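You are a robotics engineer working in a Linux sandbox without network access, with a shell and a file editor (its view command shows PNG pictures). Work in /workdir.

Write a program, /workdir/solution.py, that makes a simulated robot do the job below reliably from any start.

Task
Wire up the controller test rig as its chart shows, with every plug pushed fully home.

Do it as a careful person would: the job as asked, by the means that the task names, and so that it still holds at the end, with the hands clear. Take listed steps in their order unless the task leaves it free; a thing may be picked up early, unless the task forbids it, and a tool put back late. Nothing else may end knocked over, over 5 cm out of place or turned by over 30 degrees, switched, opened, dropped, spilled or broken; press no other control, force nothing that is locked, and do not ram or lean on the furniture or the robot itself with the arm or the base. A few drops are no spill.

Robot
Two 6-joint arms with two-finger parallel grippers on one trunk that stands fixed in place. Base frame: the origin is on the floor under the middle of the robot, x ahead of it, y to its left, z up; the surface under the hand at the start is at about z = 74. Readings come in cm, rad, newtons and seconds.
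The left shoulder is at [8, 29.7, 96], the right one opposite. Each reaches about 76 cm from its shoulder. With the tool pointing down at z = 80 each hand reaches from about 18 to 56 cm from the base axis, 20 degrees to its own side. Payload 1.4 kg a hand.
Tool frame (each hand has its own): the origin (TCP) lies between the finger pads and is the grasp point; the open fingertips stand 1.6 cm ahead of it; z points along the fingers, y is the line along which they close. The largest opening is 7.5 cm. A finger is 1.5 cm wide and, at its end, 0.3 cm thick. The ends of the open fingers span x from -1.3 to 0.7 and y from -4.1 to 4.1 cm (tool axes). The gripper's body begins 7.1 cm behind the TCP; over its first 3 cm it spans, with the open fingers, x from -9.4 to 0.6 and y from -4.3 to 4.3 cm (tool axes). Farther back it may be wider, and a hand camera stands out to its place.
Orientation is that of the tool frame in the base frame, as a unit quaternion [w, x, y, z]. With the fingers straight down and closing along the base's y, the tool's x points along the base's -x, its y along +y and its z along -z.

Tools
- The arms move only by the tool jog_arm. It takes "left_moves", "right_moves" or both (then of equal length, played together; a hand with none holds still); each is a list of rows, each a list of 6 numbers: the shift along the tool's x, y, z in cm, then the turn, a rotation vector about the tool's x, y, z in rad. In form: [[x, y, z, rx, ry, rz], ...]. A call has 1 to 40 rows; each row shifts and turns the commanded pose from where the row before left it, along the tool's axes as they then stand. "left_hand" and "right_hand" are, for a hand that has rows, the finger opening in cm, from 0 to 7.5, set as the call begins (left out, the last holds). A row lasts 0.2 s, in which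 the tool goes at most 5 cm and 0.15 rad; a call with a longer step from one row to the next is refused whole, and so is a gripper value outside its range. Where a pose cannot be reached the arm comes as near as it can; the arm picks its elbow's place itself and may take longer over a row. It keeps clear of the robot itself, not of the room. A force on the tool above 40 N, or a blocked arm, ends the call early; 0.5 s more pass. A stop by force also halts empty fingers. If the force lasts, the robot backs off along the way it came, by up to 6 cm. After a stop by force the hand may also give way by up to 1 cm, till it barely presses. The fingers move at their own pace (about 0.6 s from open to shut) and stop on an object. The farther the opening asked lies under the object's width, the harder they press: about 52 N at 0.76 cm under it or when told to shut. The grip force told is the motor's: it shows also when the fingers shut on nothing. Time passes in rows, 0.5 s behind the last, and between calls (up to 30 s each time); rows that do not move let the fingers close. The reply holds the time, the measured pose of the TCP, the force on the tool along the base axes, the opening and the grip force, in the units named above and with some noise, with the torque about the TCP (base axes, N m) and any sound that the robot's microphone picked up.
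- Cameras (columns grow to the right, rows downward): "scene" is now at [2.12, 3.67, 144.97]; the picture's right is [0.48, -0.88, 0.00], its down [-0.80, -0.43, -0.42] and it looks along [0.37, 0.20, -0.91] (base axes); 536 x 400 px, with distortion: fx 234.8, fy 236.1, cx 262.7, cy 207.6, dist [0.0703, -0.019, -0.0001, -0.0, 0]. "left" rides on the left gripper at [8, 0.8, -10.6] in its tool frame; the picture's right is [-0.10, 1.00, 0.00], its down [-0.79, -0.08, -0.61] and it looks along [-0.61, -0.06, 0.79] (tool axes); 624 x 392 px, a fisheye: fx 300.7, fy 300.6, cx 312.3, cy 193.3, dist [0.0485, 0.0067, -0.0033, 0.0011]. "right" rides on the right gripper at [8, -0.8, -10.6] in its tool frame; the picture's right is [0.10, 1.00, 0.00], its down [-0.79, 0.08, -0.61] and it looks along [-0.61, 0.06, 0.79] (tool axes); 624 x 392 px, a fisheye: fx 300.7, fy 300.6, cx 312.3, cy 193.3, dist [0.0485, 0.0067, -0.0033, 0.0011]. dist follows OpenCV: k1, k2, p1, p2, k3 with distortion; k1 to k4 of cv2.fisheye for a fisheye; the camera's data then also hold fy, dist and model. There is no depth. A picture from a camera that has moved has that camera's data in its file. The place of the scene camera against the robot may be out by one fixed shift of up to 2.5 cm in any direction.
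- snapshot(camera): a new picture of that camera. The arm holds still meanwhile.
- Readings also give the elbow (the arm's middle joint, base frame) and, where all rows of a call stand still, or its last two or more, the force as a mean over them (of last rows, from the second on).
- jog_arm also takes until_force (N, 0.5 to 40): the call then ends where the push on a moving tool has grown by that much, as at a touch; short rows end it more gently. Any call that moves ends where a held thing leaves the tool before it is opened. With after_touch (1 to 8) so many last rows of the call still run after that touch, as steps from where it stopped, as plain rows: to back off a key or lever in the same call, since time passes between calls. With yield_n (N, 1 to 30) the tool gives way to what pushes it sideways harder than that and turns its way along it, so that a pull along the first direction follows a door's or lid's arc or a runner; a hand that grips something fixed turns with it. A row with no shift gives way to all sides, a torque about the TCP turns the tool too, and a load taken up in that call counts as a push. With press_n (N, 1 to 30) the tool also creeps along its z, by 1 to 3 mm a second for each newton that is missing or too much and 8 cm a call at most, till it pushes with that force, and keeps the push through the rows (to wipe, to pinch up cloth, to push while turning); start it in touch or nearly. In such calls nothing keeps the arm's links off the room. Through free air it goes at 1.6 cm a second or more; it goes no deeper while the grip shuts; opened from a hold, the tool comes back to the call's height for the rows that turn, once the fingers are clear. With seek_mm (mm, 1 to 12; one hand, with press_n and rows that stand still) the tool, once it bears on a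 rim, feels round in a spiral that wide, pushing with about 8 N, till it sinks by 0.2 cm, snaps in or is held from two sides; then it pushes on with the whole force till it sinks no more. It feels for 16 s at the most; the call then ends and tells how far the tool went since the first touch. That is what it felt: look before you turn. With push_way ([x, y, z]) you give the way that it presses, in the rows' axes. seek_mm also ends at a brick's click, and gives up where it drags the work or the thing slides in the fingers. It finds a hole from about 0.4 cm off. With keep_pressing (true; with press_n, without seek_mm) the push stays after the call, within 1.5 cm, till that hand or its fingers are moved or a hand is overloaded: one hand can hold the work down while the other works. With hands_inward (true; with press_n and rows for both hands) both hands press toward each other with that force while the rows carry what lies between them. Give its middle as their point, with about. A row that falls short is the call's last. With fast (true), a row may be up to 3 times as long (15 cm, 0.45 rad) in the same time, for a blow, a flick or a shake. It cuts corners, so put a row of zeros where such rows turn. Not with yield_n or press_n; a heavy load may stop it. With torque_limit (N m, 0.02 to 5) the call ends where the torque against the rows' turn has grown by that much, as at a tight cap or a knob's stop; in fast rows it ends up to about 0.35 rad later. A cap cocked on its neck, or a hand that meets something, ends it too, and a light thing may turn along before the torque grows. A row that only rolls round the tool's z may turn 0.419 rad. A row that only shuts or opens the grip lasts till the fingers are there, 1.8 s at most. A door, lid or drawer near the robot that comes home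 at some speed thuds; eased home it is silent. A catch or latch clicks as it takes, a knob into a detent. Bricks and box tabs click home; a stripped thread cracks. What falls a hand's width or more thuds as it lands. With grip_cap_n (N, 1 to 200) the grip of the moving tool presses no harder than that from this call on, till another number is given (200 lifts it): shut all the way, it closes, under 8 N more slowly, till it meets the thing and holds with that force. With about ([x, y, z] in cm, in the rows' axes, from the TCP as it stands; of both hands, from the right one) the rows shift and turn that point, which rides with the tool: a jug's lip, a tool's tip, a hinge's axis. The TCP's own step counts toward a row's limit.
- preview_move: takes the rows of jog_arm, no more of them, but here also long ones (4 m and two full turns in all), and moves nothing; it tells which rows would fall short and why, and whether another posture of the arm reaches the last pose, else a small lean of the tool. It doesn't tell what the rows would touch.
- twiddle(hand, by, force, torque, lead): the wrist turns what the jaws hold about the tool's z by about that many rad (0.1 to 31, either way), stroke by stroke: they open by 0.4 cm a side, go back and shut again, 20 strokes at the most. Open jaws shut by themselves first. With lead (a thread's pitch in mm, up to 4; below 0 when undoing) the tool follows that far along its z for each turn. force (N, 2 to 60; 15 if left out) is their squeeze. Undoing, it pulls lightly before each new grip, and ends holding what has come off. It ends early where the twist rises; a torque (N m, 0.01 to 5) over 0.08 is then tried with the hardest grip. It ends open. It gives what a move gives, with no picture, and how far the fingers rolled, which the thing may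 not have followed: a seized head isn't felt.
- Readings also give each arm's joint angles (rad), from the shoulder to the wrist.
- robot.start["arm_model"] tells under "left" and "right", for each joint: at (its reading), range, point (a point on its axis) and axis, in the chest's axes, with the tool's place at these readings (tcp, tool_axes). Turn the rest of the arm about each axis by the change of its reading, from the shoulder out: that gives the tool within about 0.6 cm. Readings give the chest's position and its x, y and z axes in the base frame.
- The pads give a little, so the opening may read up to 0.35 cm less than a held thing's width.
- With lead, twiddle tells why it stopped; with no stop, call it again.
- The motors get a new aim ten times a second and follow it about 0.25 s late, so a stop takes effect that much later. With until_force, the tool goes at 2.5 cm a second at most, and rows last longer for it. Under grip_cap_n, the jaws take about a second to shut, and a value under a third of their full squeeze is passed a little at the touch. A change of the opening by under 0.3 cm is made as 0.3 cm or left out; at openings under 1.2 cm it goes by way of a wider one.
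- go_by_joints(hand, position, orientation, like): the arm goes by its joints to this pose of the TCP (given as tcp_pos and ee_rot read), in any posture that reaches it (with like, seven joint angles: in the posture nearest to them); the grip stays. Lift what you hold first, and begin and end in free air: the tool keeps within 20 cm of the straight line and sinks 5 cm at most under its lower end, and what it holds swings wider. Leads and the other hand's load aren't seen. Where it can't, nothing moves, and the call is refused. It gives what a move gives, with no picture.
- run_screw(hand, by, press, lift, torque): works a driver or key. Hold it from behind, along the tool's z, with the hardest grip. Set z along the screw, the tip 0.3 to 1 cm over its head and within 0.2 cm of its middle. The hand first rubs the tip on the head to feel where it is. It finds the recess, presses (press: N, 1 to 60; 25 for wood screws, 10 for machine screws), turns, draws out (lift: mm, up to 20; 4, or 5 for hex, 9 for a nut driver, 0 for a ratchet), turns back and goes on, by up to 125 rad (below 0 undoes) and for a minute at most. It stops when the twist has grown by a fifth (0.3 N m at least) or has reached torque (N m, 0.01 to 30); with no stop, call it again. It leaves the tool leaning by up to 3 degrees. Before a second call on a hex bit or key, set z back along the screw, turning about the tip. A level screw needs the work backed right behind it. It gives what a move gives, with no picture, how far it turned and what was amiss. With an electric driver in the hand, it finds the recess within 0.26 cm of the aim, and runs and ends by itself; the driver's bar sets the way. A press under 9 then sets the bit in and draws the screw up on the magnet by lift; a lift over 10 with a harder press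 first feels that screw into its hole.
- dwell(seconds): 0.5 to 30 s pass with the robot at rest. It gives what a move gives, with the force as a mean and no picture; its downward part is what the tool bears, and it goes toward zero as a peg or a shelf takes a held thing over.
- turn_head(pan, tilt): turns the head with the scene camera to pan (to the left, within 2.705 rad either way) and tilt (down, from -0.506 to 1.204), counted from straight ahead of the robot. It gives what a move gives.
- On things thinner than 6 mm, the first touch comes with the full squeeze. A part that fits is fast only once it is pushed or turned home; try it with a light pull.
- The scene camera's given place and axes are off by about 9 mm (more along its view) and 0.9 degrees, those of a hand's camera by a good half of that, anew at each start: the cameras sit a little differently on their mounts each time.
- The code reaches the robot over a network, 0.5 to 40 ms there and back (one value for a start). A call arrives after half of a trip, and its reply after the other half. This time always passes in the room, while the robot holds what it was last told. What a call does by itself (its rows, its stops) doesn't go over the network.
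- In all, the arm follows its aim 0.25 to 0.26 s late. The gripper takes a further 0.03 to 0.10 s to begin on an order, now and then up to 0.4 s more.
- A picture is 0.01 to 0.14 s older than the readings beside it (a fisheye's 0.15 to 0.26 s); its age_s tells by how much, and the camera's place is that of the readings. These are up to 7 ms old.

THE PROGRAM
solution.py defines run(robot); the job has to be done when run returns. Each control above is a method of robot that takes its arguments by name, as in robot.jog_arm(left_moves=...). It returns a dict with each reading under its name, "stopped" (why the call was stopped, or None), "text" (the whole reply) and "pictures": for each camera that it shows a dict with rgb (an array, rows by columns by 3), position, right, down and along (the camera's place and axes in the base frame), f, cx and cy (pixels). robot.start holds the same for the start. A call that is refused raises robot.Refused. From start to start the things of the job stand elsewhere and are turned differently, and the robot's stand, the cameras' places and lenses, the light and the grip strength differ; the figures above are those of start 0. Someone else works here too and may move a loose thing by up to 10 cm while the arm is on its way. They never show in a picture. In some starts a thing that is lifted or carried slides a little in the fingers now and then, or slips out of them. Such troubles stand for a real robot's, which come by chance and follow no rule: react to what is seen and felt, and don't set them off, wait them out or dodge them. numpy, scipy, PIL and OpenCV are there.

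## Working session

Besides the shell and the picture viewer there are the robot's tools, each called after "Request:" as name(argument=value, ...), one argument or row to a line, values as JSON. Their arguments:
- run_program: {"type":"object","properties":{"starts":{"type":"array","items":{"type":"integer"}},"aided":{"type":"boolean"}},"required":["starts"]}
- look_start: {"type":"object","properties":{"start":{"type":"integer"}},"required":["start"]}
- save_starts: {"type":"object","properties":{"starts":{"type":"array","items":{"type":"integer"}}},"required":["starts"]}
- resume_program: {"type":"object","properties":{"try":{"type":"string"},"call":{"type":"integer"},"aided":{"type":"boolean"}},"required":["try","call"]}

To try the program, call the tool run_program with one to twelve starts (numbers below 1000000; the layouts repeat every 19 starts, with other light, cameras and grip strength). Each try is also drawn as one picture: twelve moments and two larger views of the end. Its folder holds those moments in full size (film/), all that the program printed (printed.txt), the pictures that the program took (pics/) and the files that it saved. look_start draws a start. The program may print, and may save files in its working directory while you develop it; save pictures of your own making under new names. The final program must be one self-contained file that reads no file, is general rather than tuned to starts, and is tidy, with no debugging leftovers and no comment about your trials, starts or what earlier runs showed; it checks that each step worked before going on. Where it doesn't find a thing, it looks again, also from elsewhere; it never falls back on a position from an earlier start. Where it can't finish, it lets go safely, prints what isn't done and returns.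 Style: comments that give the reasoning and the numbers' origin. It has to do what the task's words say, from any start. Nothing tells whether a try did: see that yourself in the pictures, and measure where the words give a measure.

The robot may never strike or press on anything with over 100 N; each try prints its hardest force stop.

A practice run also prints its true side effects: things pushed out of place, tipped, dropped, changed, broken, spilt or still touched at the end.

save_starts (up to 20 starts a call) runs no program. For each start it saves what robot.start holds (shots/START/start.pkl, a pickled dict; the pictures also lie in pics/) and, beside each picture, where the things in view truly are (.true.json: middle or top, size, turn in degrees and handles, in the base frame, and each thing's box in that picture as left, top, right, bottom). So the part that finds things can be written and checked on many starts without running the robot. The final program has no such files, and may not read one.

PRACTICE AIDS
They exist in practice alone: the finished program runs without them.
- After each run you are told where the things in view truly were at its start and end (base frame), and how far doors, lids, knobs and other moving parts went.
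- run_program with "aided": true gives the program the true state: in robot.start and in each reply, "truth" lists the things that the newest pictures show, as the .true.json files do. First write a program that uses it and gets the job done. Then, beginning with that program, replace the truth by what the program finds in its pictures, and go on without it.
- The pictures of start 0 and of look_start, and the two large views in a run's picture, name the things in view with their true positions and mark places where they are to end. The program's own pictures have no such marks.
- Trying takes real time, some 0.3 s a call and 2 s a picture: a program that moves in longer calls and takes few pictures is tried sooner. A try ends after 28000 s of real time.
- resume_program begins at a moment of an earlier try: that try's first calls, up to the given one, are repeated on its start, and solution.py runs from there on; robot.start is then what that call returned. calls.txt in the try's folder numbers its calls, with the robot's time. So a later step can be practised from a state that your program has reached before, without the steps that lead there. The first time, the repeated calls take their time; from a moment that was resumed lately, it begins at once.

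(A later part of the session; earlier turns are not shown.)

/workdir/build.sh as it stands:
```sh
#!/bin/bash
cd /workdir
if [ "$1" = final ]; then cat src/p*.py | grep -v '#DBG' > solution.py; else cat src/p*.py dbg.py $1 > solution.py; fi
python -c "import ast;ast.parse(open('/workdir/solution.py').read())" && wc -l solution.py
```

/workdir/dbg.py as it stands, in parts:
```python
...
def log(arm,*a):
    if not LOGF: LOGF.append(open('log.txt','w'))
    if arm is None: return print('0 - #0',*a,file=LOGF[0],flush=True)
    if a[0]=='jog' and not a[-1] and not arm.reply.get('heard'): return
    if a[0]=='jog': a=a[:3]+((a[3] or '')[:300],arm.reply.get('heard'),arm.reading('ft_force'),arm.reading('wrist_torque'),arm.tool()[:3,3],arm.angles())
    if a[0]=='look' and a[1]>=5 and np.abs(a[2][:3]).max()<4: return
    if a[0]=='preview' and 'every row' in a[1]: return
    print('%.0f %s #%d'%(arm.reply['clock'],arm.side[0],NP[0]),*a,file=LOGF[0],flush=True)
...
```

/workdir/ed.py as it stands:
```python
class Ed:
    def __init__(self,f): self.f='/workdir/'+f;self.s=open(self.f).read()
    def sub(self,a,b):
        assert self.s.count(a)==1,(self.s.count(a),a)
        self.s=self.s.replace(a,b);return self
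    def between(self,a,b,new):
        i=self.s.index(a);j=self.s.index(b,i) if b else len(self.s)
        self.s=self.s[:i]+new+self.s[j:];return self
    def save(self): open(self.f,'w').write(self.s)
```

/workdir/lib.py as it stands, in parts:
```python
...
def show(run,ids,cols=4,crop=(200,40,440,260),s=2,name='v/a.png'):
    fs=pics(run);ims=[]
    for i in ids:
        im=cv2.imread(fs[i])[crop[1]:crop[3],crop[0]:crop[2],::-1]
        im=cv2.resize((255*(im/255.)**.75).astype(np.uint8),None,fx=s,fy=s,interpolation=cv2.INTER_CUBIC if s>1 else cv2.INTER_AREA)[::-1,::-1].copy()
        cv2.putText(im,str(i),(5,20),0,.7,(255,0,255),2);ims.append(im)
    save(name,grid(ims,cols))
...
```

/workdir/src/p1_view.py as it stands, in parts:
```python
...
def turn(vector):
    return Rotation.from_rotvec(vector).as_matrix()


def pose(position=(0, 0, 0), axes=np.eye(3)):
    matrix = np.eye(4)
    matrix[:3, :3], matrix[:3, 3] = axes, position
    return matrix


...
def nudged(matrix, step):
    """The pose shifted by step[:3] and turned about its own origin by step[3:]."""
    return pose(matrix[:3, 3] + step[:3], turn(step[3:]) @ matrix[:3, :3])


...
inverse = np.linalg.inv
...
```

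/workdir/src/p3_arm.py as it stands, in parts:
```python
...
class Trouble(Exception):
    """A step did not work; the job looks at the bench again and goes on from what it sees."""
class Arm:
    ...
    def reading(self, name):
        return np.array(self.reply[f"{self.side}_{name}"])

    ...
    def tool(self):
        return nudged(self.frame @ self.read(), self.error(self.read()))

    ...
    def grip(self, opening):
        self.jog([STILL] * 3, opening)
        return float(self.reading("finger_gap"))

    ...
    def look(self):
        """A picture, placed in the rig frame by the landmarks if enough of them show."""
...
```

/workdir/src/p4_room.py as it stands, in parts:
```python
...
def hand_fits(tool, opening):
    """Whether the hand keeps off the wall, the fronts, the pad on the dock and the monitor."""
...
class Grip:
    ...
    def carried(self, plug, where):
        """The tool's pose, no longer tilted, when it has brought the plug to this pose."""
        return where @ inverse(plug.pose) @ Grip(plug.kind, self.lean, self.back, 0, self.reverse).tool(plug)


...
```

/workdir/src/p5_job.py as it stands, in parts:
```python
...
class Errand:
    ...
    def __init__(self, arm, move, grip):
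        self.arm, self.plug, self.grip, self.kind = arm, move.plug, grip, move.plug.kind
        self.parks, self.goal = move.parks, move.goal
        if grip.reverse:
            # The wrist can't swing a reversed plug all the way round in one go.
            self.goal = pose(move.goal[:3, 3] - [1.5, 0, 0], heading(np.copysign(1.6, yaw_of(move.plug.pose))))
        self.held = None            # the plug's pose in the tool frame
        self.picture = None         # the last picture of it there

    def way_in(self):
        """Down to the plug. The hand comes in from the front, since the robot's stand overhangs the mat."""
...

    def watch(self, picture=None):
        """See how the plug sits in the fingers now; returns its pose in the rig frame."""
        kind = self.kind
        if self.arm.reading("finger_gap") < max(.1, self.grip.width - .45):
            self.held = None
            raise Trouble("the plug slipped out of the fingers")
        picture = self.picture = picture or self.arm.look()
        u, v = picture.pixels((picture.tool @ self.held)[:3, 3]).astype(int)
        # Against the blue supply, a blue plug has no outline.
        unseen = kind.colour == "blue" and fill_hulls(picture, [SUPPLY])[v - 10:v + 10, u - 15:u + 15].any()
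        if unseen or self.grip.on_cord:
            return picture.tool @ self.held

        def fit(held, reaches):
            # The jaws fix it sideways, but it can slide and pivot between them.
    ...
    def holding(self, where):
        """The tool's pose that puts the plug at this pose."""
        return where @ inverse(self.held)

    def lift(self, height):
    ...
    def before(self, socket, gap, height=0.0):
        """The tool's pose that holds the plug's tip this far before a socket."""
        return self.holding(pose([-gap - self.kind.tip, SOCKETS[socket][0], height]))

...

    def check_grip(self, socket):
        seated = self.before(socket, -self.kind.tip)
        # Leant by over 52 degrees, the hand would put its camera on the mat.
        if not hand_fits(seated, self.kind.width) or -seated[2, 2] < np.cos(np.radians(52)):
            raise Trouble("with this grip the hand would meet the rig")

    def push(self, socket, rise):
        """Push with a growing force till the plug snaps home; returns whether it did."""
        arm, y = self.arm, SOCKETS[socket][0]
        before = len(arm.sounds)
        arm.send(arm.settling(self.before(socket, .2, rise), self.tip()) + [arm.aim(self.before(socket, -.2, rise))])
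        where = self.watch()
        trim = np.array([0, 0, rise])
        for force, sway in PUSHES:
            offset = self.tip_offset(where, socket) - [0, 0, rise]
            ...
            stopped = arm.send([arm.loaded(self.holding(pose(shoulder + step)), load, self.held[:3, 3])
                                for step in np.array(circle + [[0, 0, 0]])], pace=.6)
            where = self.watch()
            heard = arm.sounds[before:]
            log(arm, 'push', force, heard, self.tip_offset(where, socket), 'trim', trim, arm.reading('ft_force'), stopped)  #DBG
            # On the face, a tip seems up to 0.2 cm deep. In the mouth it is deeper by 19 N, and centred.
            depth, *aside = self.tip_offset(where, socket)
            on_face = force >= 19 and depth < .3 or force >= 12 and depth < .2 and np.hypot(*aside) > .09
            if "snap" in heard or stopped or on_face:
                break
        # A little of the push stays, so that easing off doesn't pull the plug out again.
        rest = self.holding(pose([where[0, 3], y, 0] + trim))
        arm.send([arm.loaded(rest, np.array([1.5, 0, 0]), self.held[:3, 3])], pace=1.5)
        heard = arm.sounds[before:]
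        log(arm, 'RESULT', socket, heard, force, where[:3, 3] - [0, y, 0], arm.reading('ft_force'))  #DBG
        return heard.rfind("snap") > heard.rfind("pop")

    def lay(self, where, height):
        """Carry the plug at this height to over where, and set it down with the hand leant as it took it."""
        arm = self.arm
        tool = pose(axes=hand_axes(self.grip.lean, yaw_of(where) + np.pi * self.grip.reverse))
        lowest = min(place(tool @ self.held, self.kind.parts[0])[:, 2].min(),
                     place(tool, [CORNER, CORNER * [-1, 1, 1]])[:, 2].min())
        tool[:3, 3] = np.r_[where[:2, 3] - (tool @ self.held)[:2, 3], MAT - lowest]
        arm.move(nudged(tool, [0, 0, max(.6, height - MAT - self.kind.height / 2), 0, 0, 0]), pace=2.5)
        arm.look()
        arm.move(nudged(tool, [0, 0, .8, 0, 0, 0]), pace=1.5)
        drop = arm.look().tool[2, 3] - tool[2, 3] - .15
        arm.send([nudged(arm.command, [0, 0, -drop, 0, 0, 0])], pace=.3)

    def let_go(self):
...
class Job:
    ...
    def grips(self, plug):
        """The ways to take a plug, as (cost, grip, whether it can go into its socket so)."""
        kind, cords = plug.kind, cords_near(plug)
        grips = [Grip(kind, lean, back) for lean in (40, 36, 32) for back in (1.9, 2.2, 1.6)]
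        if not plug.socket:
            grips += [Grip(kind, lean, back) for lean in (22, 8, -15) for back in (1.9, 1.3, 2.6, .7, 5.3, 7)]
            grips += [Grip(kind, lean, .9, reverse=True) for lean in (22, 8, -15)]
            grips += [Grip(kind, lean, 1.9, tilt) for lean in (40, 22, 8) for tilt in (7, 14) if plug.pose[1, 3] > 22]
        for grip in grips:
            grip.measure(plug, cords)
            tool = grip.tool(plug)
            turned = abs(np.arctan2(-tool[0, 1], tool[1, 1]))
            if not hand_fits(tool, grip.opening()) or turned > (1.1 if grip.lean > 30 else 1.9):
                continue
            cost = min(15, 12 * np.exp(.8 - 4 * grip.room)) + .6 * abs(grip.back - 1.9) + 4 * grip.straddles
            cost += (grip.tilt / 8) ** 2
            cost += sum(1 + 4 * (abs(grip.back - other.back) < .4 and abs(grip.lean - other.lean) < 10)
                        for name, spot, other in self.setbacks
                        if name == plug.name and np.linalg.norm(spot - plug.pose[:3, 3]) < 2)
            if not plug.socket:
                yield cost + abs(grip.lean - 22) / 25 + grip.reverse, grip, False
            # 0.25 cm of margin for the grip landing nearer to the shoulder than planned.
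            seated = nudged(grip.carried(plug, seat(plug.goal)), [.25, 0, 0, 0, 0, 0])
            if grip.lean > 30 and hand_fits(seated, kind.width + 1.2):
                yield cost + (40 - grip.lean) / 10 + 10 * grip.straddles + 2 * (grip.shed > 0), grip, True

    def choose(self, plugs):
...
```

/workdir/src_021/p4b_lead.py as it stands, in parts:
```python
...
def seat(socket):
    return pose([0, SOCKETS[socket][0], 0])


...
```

```bash
cd /workdir && awk '$1>600' runs/025_start25/log.txt | grep -E " (CHOSEN|held|push|RESULT|TROUBLE) " | cut -c1-125 | head -64; python - <<'E'
from lib import *
show('025_start20',[88,90,91,95,119,143],cols=3,crop=(210,90,420,260),s=2)
E
```

```text
618 r #171 CHOSEN video IN cost 0.0 room 3.00 False shed 0.0 40 1.9 0 False 
643 r #178 held [-2.09  0.   -0.51]
664 r #185 push 2.5  [0.5  0.06 0.01] trim [ 0.   -0.21 -0.23] [-3.3 -2.5  0.3] None
668 r #186 push 7  [ 0.6   0.06 -0.02] trim [0. 0. 0.] [-6.3 -0.3  1.5] None
672 r #187 push 12  [0.75 0.04 0.01] trim [0. 0. 0.] [-11.3  -1.6   0. ] None
675 r #188 push 16  [0.82 0.05 0.04] trim [0. 0. 0.] [-14.4  -0.3   0.1] None
678 r #189 push 19 snap [1.24 0.   0.02] trim [0. 0. 0.] [-11.6  -0.5  -5.2] None
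680 r #189 RESULT IN snap 19 [0.24 0.02 0.01] [-1.4  1.5 -2.5]
689 l #191 CHOSEN barrel 12 V cost 5.0 room 3.00 False shed 0.0 40 1.9 0 False 
710 l #197 held [-1.92 -0.03 -0.56]
734 l #205 push 2.5  [0.22 0.04 0.05] trim [ 0.    0.01 -0.05] [-2.5 -0.8  3.3] None
738 l #206 push 3  [0.32 0.05 0.07] trim [ 0.   -0.06 -0.08] [-2.5 -2.3  1. ] None
738 l #206 TROUBLE with this grip the hand would meet the rig
761 l #212 CHOSEN barrel 12 V cost 6.0 room 3.00 False shed 0.0 22 1.9 0 False [ -5.   -16.6  -17.28]
787 l #219 held [-1.97 -0.02 -0.58]
802 l #224 CHOSEN barrel 12 V cost 9.5 room 3.00 False shed 0.0 22 2.6 0 False [ -5.   -16.2  -17.96]
826 l #230 held [-2.8  -0.03 -0.4 ]
841 l #235 CHOSEN barrel 12 V cost 10.0 room 3.00 False shed 0.0 40 1.9 0 False 
865 l #241 held [-1.89 -0.02 -0.58]
887 l #248 push 2.5  [0.25 0.02 0.04] trim [ 0.   -0.02 -0.12] [-3.8 -1.7  4.2] None
890 l #249 push 3  [0.35 0.02 0.03] trim [ 0.   -0.03 -0.06] [-3.9 -2.   3.9] None
890 l #249 TROUBLE with this grip the hand would meet the rig
912 l #255 CHOSEN barrel 12 V cost 13.0 room 3.00 False shed 0.0 22 1.9 0 False [ -5.   -16.65 -19.24]
934 l #261 held [-1.76 -0.03 -0.6 ]
950 l #266 CHOSEN barrel 12 V cost 15.0 room 3.00 False shed 0.0 40 1.9 0 False 
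975 l #272 held [-1.95 -0.02 -0.47]
1000 l #280 push 2.5  [0.25 0.03 0.05] trim [ 0.    0.03 -0.06] [-1.7 -1.9  2.5] None
1003 l #281 push 3  [0.34 0.03 0.05] trim [ 0.   -0.04 -0.08] [-3.3 -3.4  2.1] None
1003 l #281 TROUBLE with this grip the hand would meet the rig
1025 l #287 CHOSEN barrel 12 V cost 17.1 room 3.00 False shed 0.0 22 1.9 0 False [ -5.   -16.5  -17.43]
1047 l #294 held [-1.81 -0.01 -0.52]
1062 l #299 CHOSEN barrel 12 V cost 20.0 room 3.00 False shed 0.0 40 1.9 0 False 
1087 l #305 held [-1.75 -0.03 -0.56]
1108 l #312 push 2.5  [0.13 0.06 0.06] trim [ 0.   -0.04 -0.12] [-3.2 -1.5  2.9] None
1111 l #313 push 3  [0.25 0.06 0.09] trim [ 0.   -0.09 -0.09] [-3.  -2.   3.1] None
1111 l #313 TROUBLE with this grip the hand would meet the rig
1134 l #319 CHOSEN barrel 12 V cost 21.0 room 3.00 False shed 0.0 22 1.9 0 False [ -5.   -16.56 -16.29]
1156 l #325 held [-1.62 -0.02 -0.5 ]
1170 l #330 CHOSEN barrel 12 V cost 24.5 room 3.00 False shed 0.0 22 2.6 0 False [ -5.   -16.37 -18.23]
1194 l #336 held [-2.66 -0.05 -0.59]
1209 l #341 CHOSEN barrel 12 V cost 25.0 room 3.00 False shed 0.0 40 1.9 0 False 
1231 l #346 held [-1.87 -0.02 -0.5 ]
1252 l #353 push 2.5  [0.24 0.03 0.06] trim [ 0.   -0.03 -0.11] [-3.  -1.8  3.8] None
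1252 l #353 TROUBLE with this grip the hand would meet the rig
1274 l #359 CHOSEN barrel 12 V cost 28.1 room 3.00 False shed 0.0 22 1.9 0 False [ -5.   -16.71 -18.14]
1295 l #365 held [-1.8  -0.03 -0.54]
1310 l #370 CHOSEN barrel 12 V cost 30.0 room 3.00 False shed 0.0 40 1.9 0 False 
1333 l #376 held [-1.81 -0.03 -0.58]
1351 l #382 push 2.5  [0.22 0.07 0.06] trim [ 0.   -0.07 -0.09] [-3.4 -1.8  4.1] None
1354 l #383 push 3  [0.33 0.05 0.07] trim [ 0.   -0.1  -0.09] [-2.8 -2.8  0.4] None
1354 l #383 TROUBLE with this grip the hand would meet the rig
1376 l #389 CHOSEN barrel 12 V cost 32.0 room 3.00 False shed 0.0 22 1.9 0 False [ -5.   -16.73 -17.55]
1402 l #396 held [-1.8  -0.02 -0.39]
1417 l #401 CHOSEN barrel 12 V cost 35.0 room 3.00 False shed 0.0 40 1.9 0 False 
1439 l #406 held [-1.83 -0.02 -0.58]
1457 l #412 push 2.5  [0.25 0.02 0.05] trim [ 0.   -0.01 -0.06] [-3.5 -2.4  3.5] None
1460 l #413 push 3  [0.34 0.03 0.06] trim [ 0.   -0.03 -0.07] [-3.7 -2.7  4.2] None
1463 l #414 push 7  [0.48 0.03 0.08] trim [0. 0. 0.] [-6.1 -0.3  1.6] None
1467 l #415 push 12  [0.59 0.04 0.08] trim [0. 0. 0.] [-10.6  -1.6   2.2] None
1470 l #416 push 16 snap [1.04 0.04 0.08] trim [0. 0. 0.] [-13.6   1.   -1.3] None
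1472 l #416 RESULT 12 V snap 16 [-0.06  0.04  0.07] [-5.5  1.   0.8]
```

View /workdir/v/a.png

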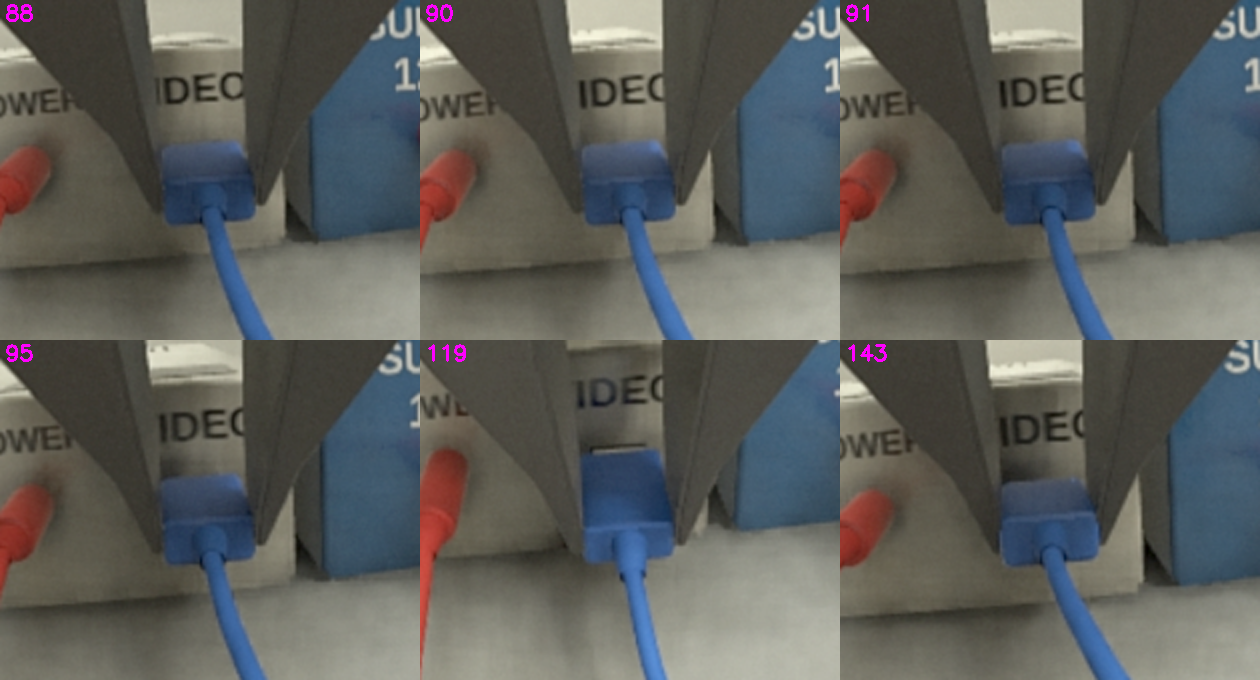

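```bash
cd /workdir && awk '($1>270&&$1<400)||($1>455&&$1<520)' runs/025_start20/log.txt | grep -E " (CHOSEN|confirm|refit|down|watch|gap) " | cut -c1-125 | head -64; awk '$1>700&&$1<740' runs/025_start25/log.txt | grep -E " (watch) "
```

```text
271 r #75 watch 10 0.7 sh [  0.11 -24.88   0.02] rot [ 0.79 -0.83 -0.43] c [-2.12  0.   -0.52]
282 l #77 CHOSEN video VIDEO cost 2.8 room 1.14 False shed 0.0 40 1.9 0 False 
292 l #78 confirm 10 0.95 [-0.3  -0.14 -0.18  0.06  0.89 -0.28]
292 l #78 refit 10 0.99 [-0.14 -0.16 -0.74  0.14  2.35 -0.32]
296 l #79 refit 9 0.94 [0.04 0.59 0.03 0.01 0.73 0.71]
299 l #80 refit 10 0.78 [0.24 3.39 0.69 0.08 0.42 2.43]
303 l #81 refit 11 0.72 [0.1  1.2  0.69 0.13 0.95 2.75]
304 l #82 refit 10 0.75 [-0.   -0.17 -0.06 -0.27 -0.49 -2.42]
304 l #82 down [-0.23 -0.11  0.3 ] [-0.3 -1.1  1.3]
306 l #83 refit 9 0.69 [ 0.   -0.18  0.01 -0.03 -0.25 -0.24]
306 l #83 down [-0.26 -0.15  0.17] [-0.4  0.4  1.1]
308 l #83 gap 1.97 2.07
308 l #84 watch 9 0.58 sh [ -6.52 -18.94  -2.52] rot [-0.03  3.71  0.01] c [-2.04  0.   -0.56]
312 l #86 watch 14 0.65 sh [-3.72 -8.61  1.76] rot [ 0.92 -0.14  1.53] c [-2.05  0.02 -0.53]
316 l #87 watch 13 0.68 sh [-2.01 -9.49  0.23] rot [-0.31 -0.22 -0.11] c [-2.05  0.03 -0.54]
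319 l #88 watch 13 0.67 sh [-1.56 -9.38 -0.  ] rot [ 0.36 -0.03 -0.21] c [-2.05  0.02 -0.53]
323 l #89 watch 13 0.72 sh [-1.41 -9.14  0.06] rot [-0.13 -0.19  0.2 ] c [-2.05  0.02 -0.53]
326 l #90 watch 13 0.71 sh [-1.25 -9.19  0.06] rot [ 0.74  0.66 -0.07] c [-2.05  0.03 -0.53]
330 l #91 watch 13 0.72 sh [-1.22 -9.18  0.05] rot [0.74 0.07 0.02] c [-2.05  0.03 -0.53]
333 l #92 watch 13 0.67 sh [-1.2  -9.19 -0.01] rot [ 0.65 -2.95  0.03] c [-2.1   0.03 -0.56]
336 l #93 watch 13 0.71 sh [-1.06 -9.15  0.08] rot [ 0.52 -0.03 -0.1 ] c [-2.1   0.02 -0.56]
340 l #94 watch 13 0.71 sh [-0.98 -9.16  0.08] rot [ 0.31  0.31 -0.08] c [-2.1   0.03 -0.57]
343 l #95 watch 13 0.69 sh [-0.94 -9.16  0.08] rot [ 0.4  -0.21  0.03] c [-2.1   0.03 -0.57]
348 l #96 watch 13 0.64 sh [-1.57 -9.13  0.3 ] rot [-0.41 -0.57  0.35] c [-2.1   0.02 -0.57]
352 l #97 watch 13 0.68 sh [-1.4  -9.26  0.04] rot [ 0.37 -0.03 -0.08] c [-2.1   0.03 -0.57]
356 l #98 watch 13 0.67 sh [-1.36 -9.22  0.06] rot [ 0.44  0.51 -0.14] c [-2.1   0.02 -0.57]
359 l #99 watch 13 0.64 sh [-1.34 -9.2  -0.  ] rot [ 0.21 -2.07 -0.08] c [-2.14  0.02 -0.58]
362 l #100 watch 13 0.65 sh [-1.19 -9.12  0.07] rot [ 0.32 -0.2  -0.02] c [-2.14  0.03 -0.59]
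365 l #101 watch 13 0.65 sh [-1.08 -9.13  0.08] rot [ 0.89 -0.48  0.08] c [-2.14  0.03 -0.58]
369 l #102 watch 12 0.69 sh [-1.01 -9.14  0.08] rot [ 0.52 -0.09  0.05] c [-2.14  0.03 -0.59]
374 l #103 watch 13 0.66 sh [-1.77 -9.08  0.21] rot [-0.45 -0.88  0.65] c [-2.14  0.03 -0.58]
378 l #104 watch 13 0.68 sh [-1.53 -9.19 -0.06] rot [ 0.41 -0.38 -0.15] c [-2.15  0.03 -0.58]
381 l #105 watch 13 0.66 sh [-1.45 -9.24  0.1 ] rot [-0.11  0.6   0.05] c [-2.14  0.03 -0.59]
385 l #106 watch 12 0.65 sh [-1.36 -9.24  0.1 ] rot [ 0.39  0.69 -0.25] c [-2.14  0.03 -0.58]
388 l #107 watch 13 0.69 sh [-1.2  -9.13  0.09] rot [ 0.33  0.32 -0.07] c [-2.14  0.03 -0.58]
391 l #108 watch 13 0.63 sh [-1.18 -9.13  0.1 ] rot [ 0.55  0.43 -0.01] c [-2.14  0.02 -0.58]
394 l #109 watch 13 0.66 sh [-1.16 -9.13  0.1 ] rot [ 0.57  0.45 -0.06] c [-2.14  0.03 -0.58]
398 l #110 watch 12 0.64 sh [-1.03 -9.14  0.1 ] rot [0.48 0.42 0.04] c [-2.14  0.03 -0.58]
462 l #127 CHOSEN video VIDEO cost 2.5 room 3.00 False shed 0.0 40 1.9 0 False 
472 l #128 confirm 15 1.0 [ 0.15 -0.34 -0.14 -0.46  0.83 -0.8 ]
472 l #128 refit 15 1.0 [ 0.07 -0.37 -0.44 -1.01  2.09 -0.8 ]
476 l #129 refit 14 1.0 [-0.01  0.01 -0.03 -0.11  0.11  0.23]
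479 l #130 refit 13 1.0 [ 0.02 -0.05 -0.01  0.11 -0.19 -0.29]
483 l #131 refit 12 0.97 [-1.29  3.19  0.05 -0.03  0.04  3.24]
485 l #132 refit 11 1.0 [ 0.02 -0.04  0.03 -0.07 -0.07 -0.1 ]
485 l #132 down [-0.1  -0.04  0.08] [-1.5  0.7  0.9]
486 l #132 gap 1.97 2.07
486 l #133 watch 13 0.82 sh [-4.75 -8.61 -2.57] rot [-0.05  1.52 22.01] c [-1.89 -0.02 -0.62]
488 l #134 watch 14 0.82 sh [-4.92 -8.49 -0.33] rot [ 0.08  1.02 21.98] c [-1.9  -0.02 -0.61]
490 l #135 watch 13 0.81 sh [-3.56 -8.78 -0.07] rot [0.66 0.35 0.77] c [-1.9  -0.02 -0.6 ]
494 l #136 watch 13 0.86 sh [-2.01 -9.39  0.2 ] rot [-0.   -0.4  -0.76] c [-1.9  -0.02 -0.6 ]
497 l #137 watch 13 0.87 sh [-1.37 -9.33  0.01] rot [-0.02 -0.05 -0.06] c [-1.9  -0.02 -0.59]
501 l #138 watch 13 0.85 sh [-1.65 -9.16 -0.27] rot [ 0.06 -0.   -0.1 ] c [-1.9  -0.02 -0.59]
504 l #139 watch 13 0.83 sh [-1.31 -9.23  0.16] rot [-0.29 -0.09 -0.02] c [-1.9  -0.01 -0.59]
508 l #140 watch 13 0.88 sh [-1.   -9.38 -0.07] rot [-0.12  0.42 -0.26] c [-1.9  -0.01 -0.59]
511 l #141 watch 13 0.85 sh [-0.87 -9.13 -0.  ] rot [-0.3  -0.06 -0.02] c [-1.9  -0.01 -0.59]
514 l #142 watch 13 0.87 sh [-0.77 -9.17 -0.02] rot [ 0.84 -0.49  0.33] c [-1.9  -0.01 -0.59]
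518 l #143 watch 13 0.81 sh [-0.67 -9.18 -0.  ] rot [ 0.47 -0.21  0.24] c [-1.9  -0.01 -0.59]
710 l #197 watch 4 0.73 sh [ -5.51 -16.79  -2.64] rot [  0.45  -0.3  -17.38] c [-1.92 -0.03 -0.56]
712 l #198 watch 6 0.75 sh [ -5.59 -16.77  -0.4 ] rot [  0.41  -0.33 -17.34] c [-1.92 -0.03 -0.55]
713 l #199 watch 9 0.83 sh [ -3.45 -16.94   0.36] rot [-0.6  -0.38 -0.48] c [-1.93 -0.02 -0.54]
717 l #200 watch 10 0.79 sh [ -2.53 -16.53  -0.06] rot [0.2  0.28 0.46] c [-1.93 -0.02 -0.53]
721 l #201 watch 8 0.73 sh [ -1.45 -16.45   0.08] rot [ 0.31 -0.43  0.18] c [-1.93 -0.02 -0.54]
724 l #202 watch 7 0.65 sh [ -1.6  -16.43  -0.2 ] rot [0.09 0.23 0.11] c [-1.93 -0.02 -0.54]
728 l #203 watch 7 0.7 sh [ -1.46 -16.54   0.03] rot [ 0.02 -0.14  0.12] c [-1.93 -0.02 -0.54]
731 l #204 watch 6 0.7 sh [ -1.04 -16.58   0.03] rot [-0.13  0.04  0.45] c [-1.93 -0.02 -0.54]
734 l #205 watch 6 0.76 sh [ -0.88 -16.53   0.05] rot [ 0.34 -0.33  0.36] c [-1.93 -0.02 -0.53]
738 l #206 watch 6 0.77 sh [ -0.78 -16.51   0.01] rot [ 0.34 -3.2   0.2 ] c [-1.98 -0.02 -0.55]
```

```bash
cd /workdir && python - <<'E'
from ed import Ed
e=Ed('src/p5_job.py')
e.sub('''        self.picture = None         # the last picture of it there
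''','''        self.picture = None         # the last picture of it there
        self.skew = 0.0             # the pitch (rad) at which it is offered to the socket
''')
e.sub('''        kind = self.kind
        if self.arm.reading("finger_gap") < max(.1, self.grip.width - .45):
            self.held = None
            raise Trouble("the plug slipped out of the fingers")
        picture =''','''        kind = self.kind
        self.check_hold()
        picture =''')
e.sub('''    def watch(self, picture=None):''','''    def check_hold(self):
        if self.arm.reading("finger_gap") < max(.1, self.grip.width - .45):
            self.held = None
            raise Trouble("the plug slipped out of the fingers")

    def watch(self, picture=None):''')
e.sub('''        """The tool's pose that puts the plug at this pose."""
        return where @ inverse(self.held)
''','''        """The tool's pose that puts the plug at this pose, but for its skew about the tip."""
        tip = pose([self.kind.tip, 0, 0])
        return where @ tip @ pose(axes=turn([0, self.skew, 0])) @ inverse(self.held @ tip)
''')
e.between('    def check_grip(self','    def push(','''    def check_grip(self, socket):
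        """A plug can pivot in the fingers. The hand follows as far as it has room; the socket sets the rest straight."""
        for skew in np.radians([0, -2, -4, 4, -6, -8, 8]):
            self.skew = skew
            seated = self.before(socket, -self.kind.tip)
            # Leant by over 50 degrees, the hand would put its camera on the mat.
            if hand_fits(seated, self.kind.width) and -seated[2, 2] > np.cos(np.radians(50)):
                return
        raise Trouble("with this grip the hand would meet the rig")

''')
e.sub('''            if "snap" in heard or stopped or on_face:
                break
''','''            # A tip that is stopped before the face sticks out farther from the fingers than was thought.
            if force == 3 and depth < -.12:
                sight = where[:3, 3] - self.picture.pose[:3, 3]
                where = nudged(where, np.r_[-depth * sight / sight[0], 0, 0, 0])
                self.held = inverse(self.picture.tool) @ where
                log(arm, 'SHORT', depth)  #DBG
                break
            if "snap" in heard or stopped or on_face:
                break
''')
e.sub('''        drop = arm.look().tool[2, 3] - tool[2, 3] - .15
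''','''        drop = arm.look().tool[2, 3] - tool[2, 3] - .15
        self.check_hold()
''')
e.sub('''            # 0.25 cm of margin for the grip landing nearer to the shoulder than planned.
            seated = nudged(grip.carried(plug, seat(plug.goal)), [.25, 0, 0, 0, 0, 0])
            if grip.lean > 30 and hand_fits(seated, kind.width + 1.2):
                yield cost + (40 - grip.lean) / 10 + 10 * grip.straddles + 2 * (grip.shed > 0), grip, True
''','''            # The grip may land 0.25 cm nearer to the shoulder than planned; twice that margin is better.
            fits, easily = (hand_fits(grip.carried(plug, seat(plug.goal) @ pose([margin, 0, 0])), kind.width + 1.2)
                            for margin in (.25, .5))
            if grip.lean > 30 and fits:
                cost += (40 - grip.lean) / 10 + 10 * grip.straddles + 2 * (grip.shed > 0) + .5 * (not easily)
                yield cost, grip, True
''')
e.save()
E
./build.sh; grep -h " push 3 " runs/02[015]*/log.txt | sed 's/.*push 3 *\[ *\([-0-9.]*\).*/\1/' | sort -n | head -20 | xargs
```

```text
1723 solution.py
-0.2 -0.2 -0.19 -0.18 -0.15 -0.14 -0.12 -0.02 0.03 0.04 0.04 0.05 0.06 0.07 0.07 0.08 0.1 0.1 0.1 0.12
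```

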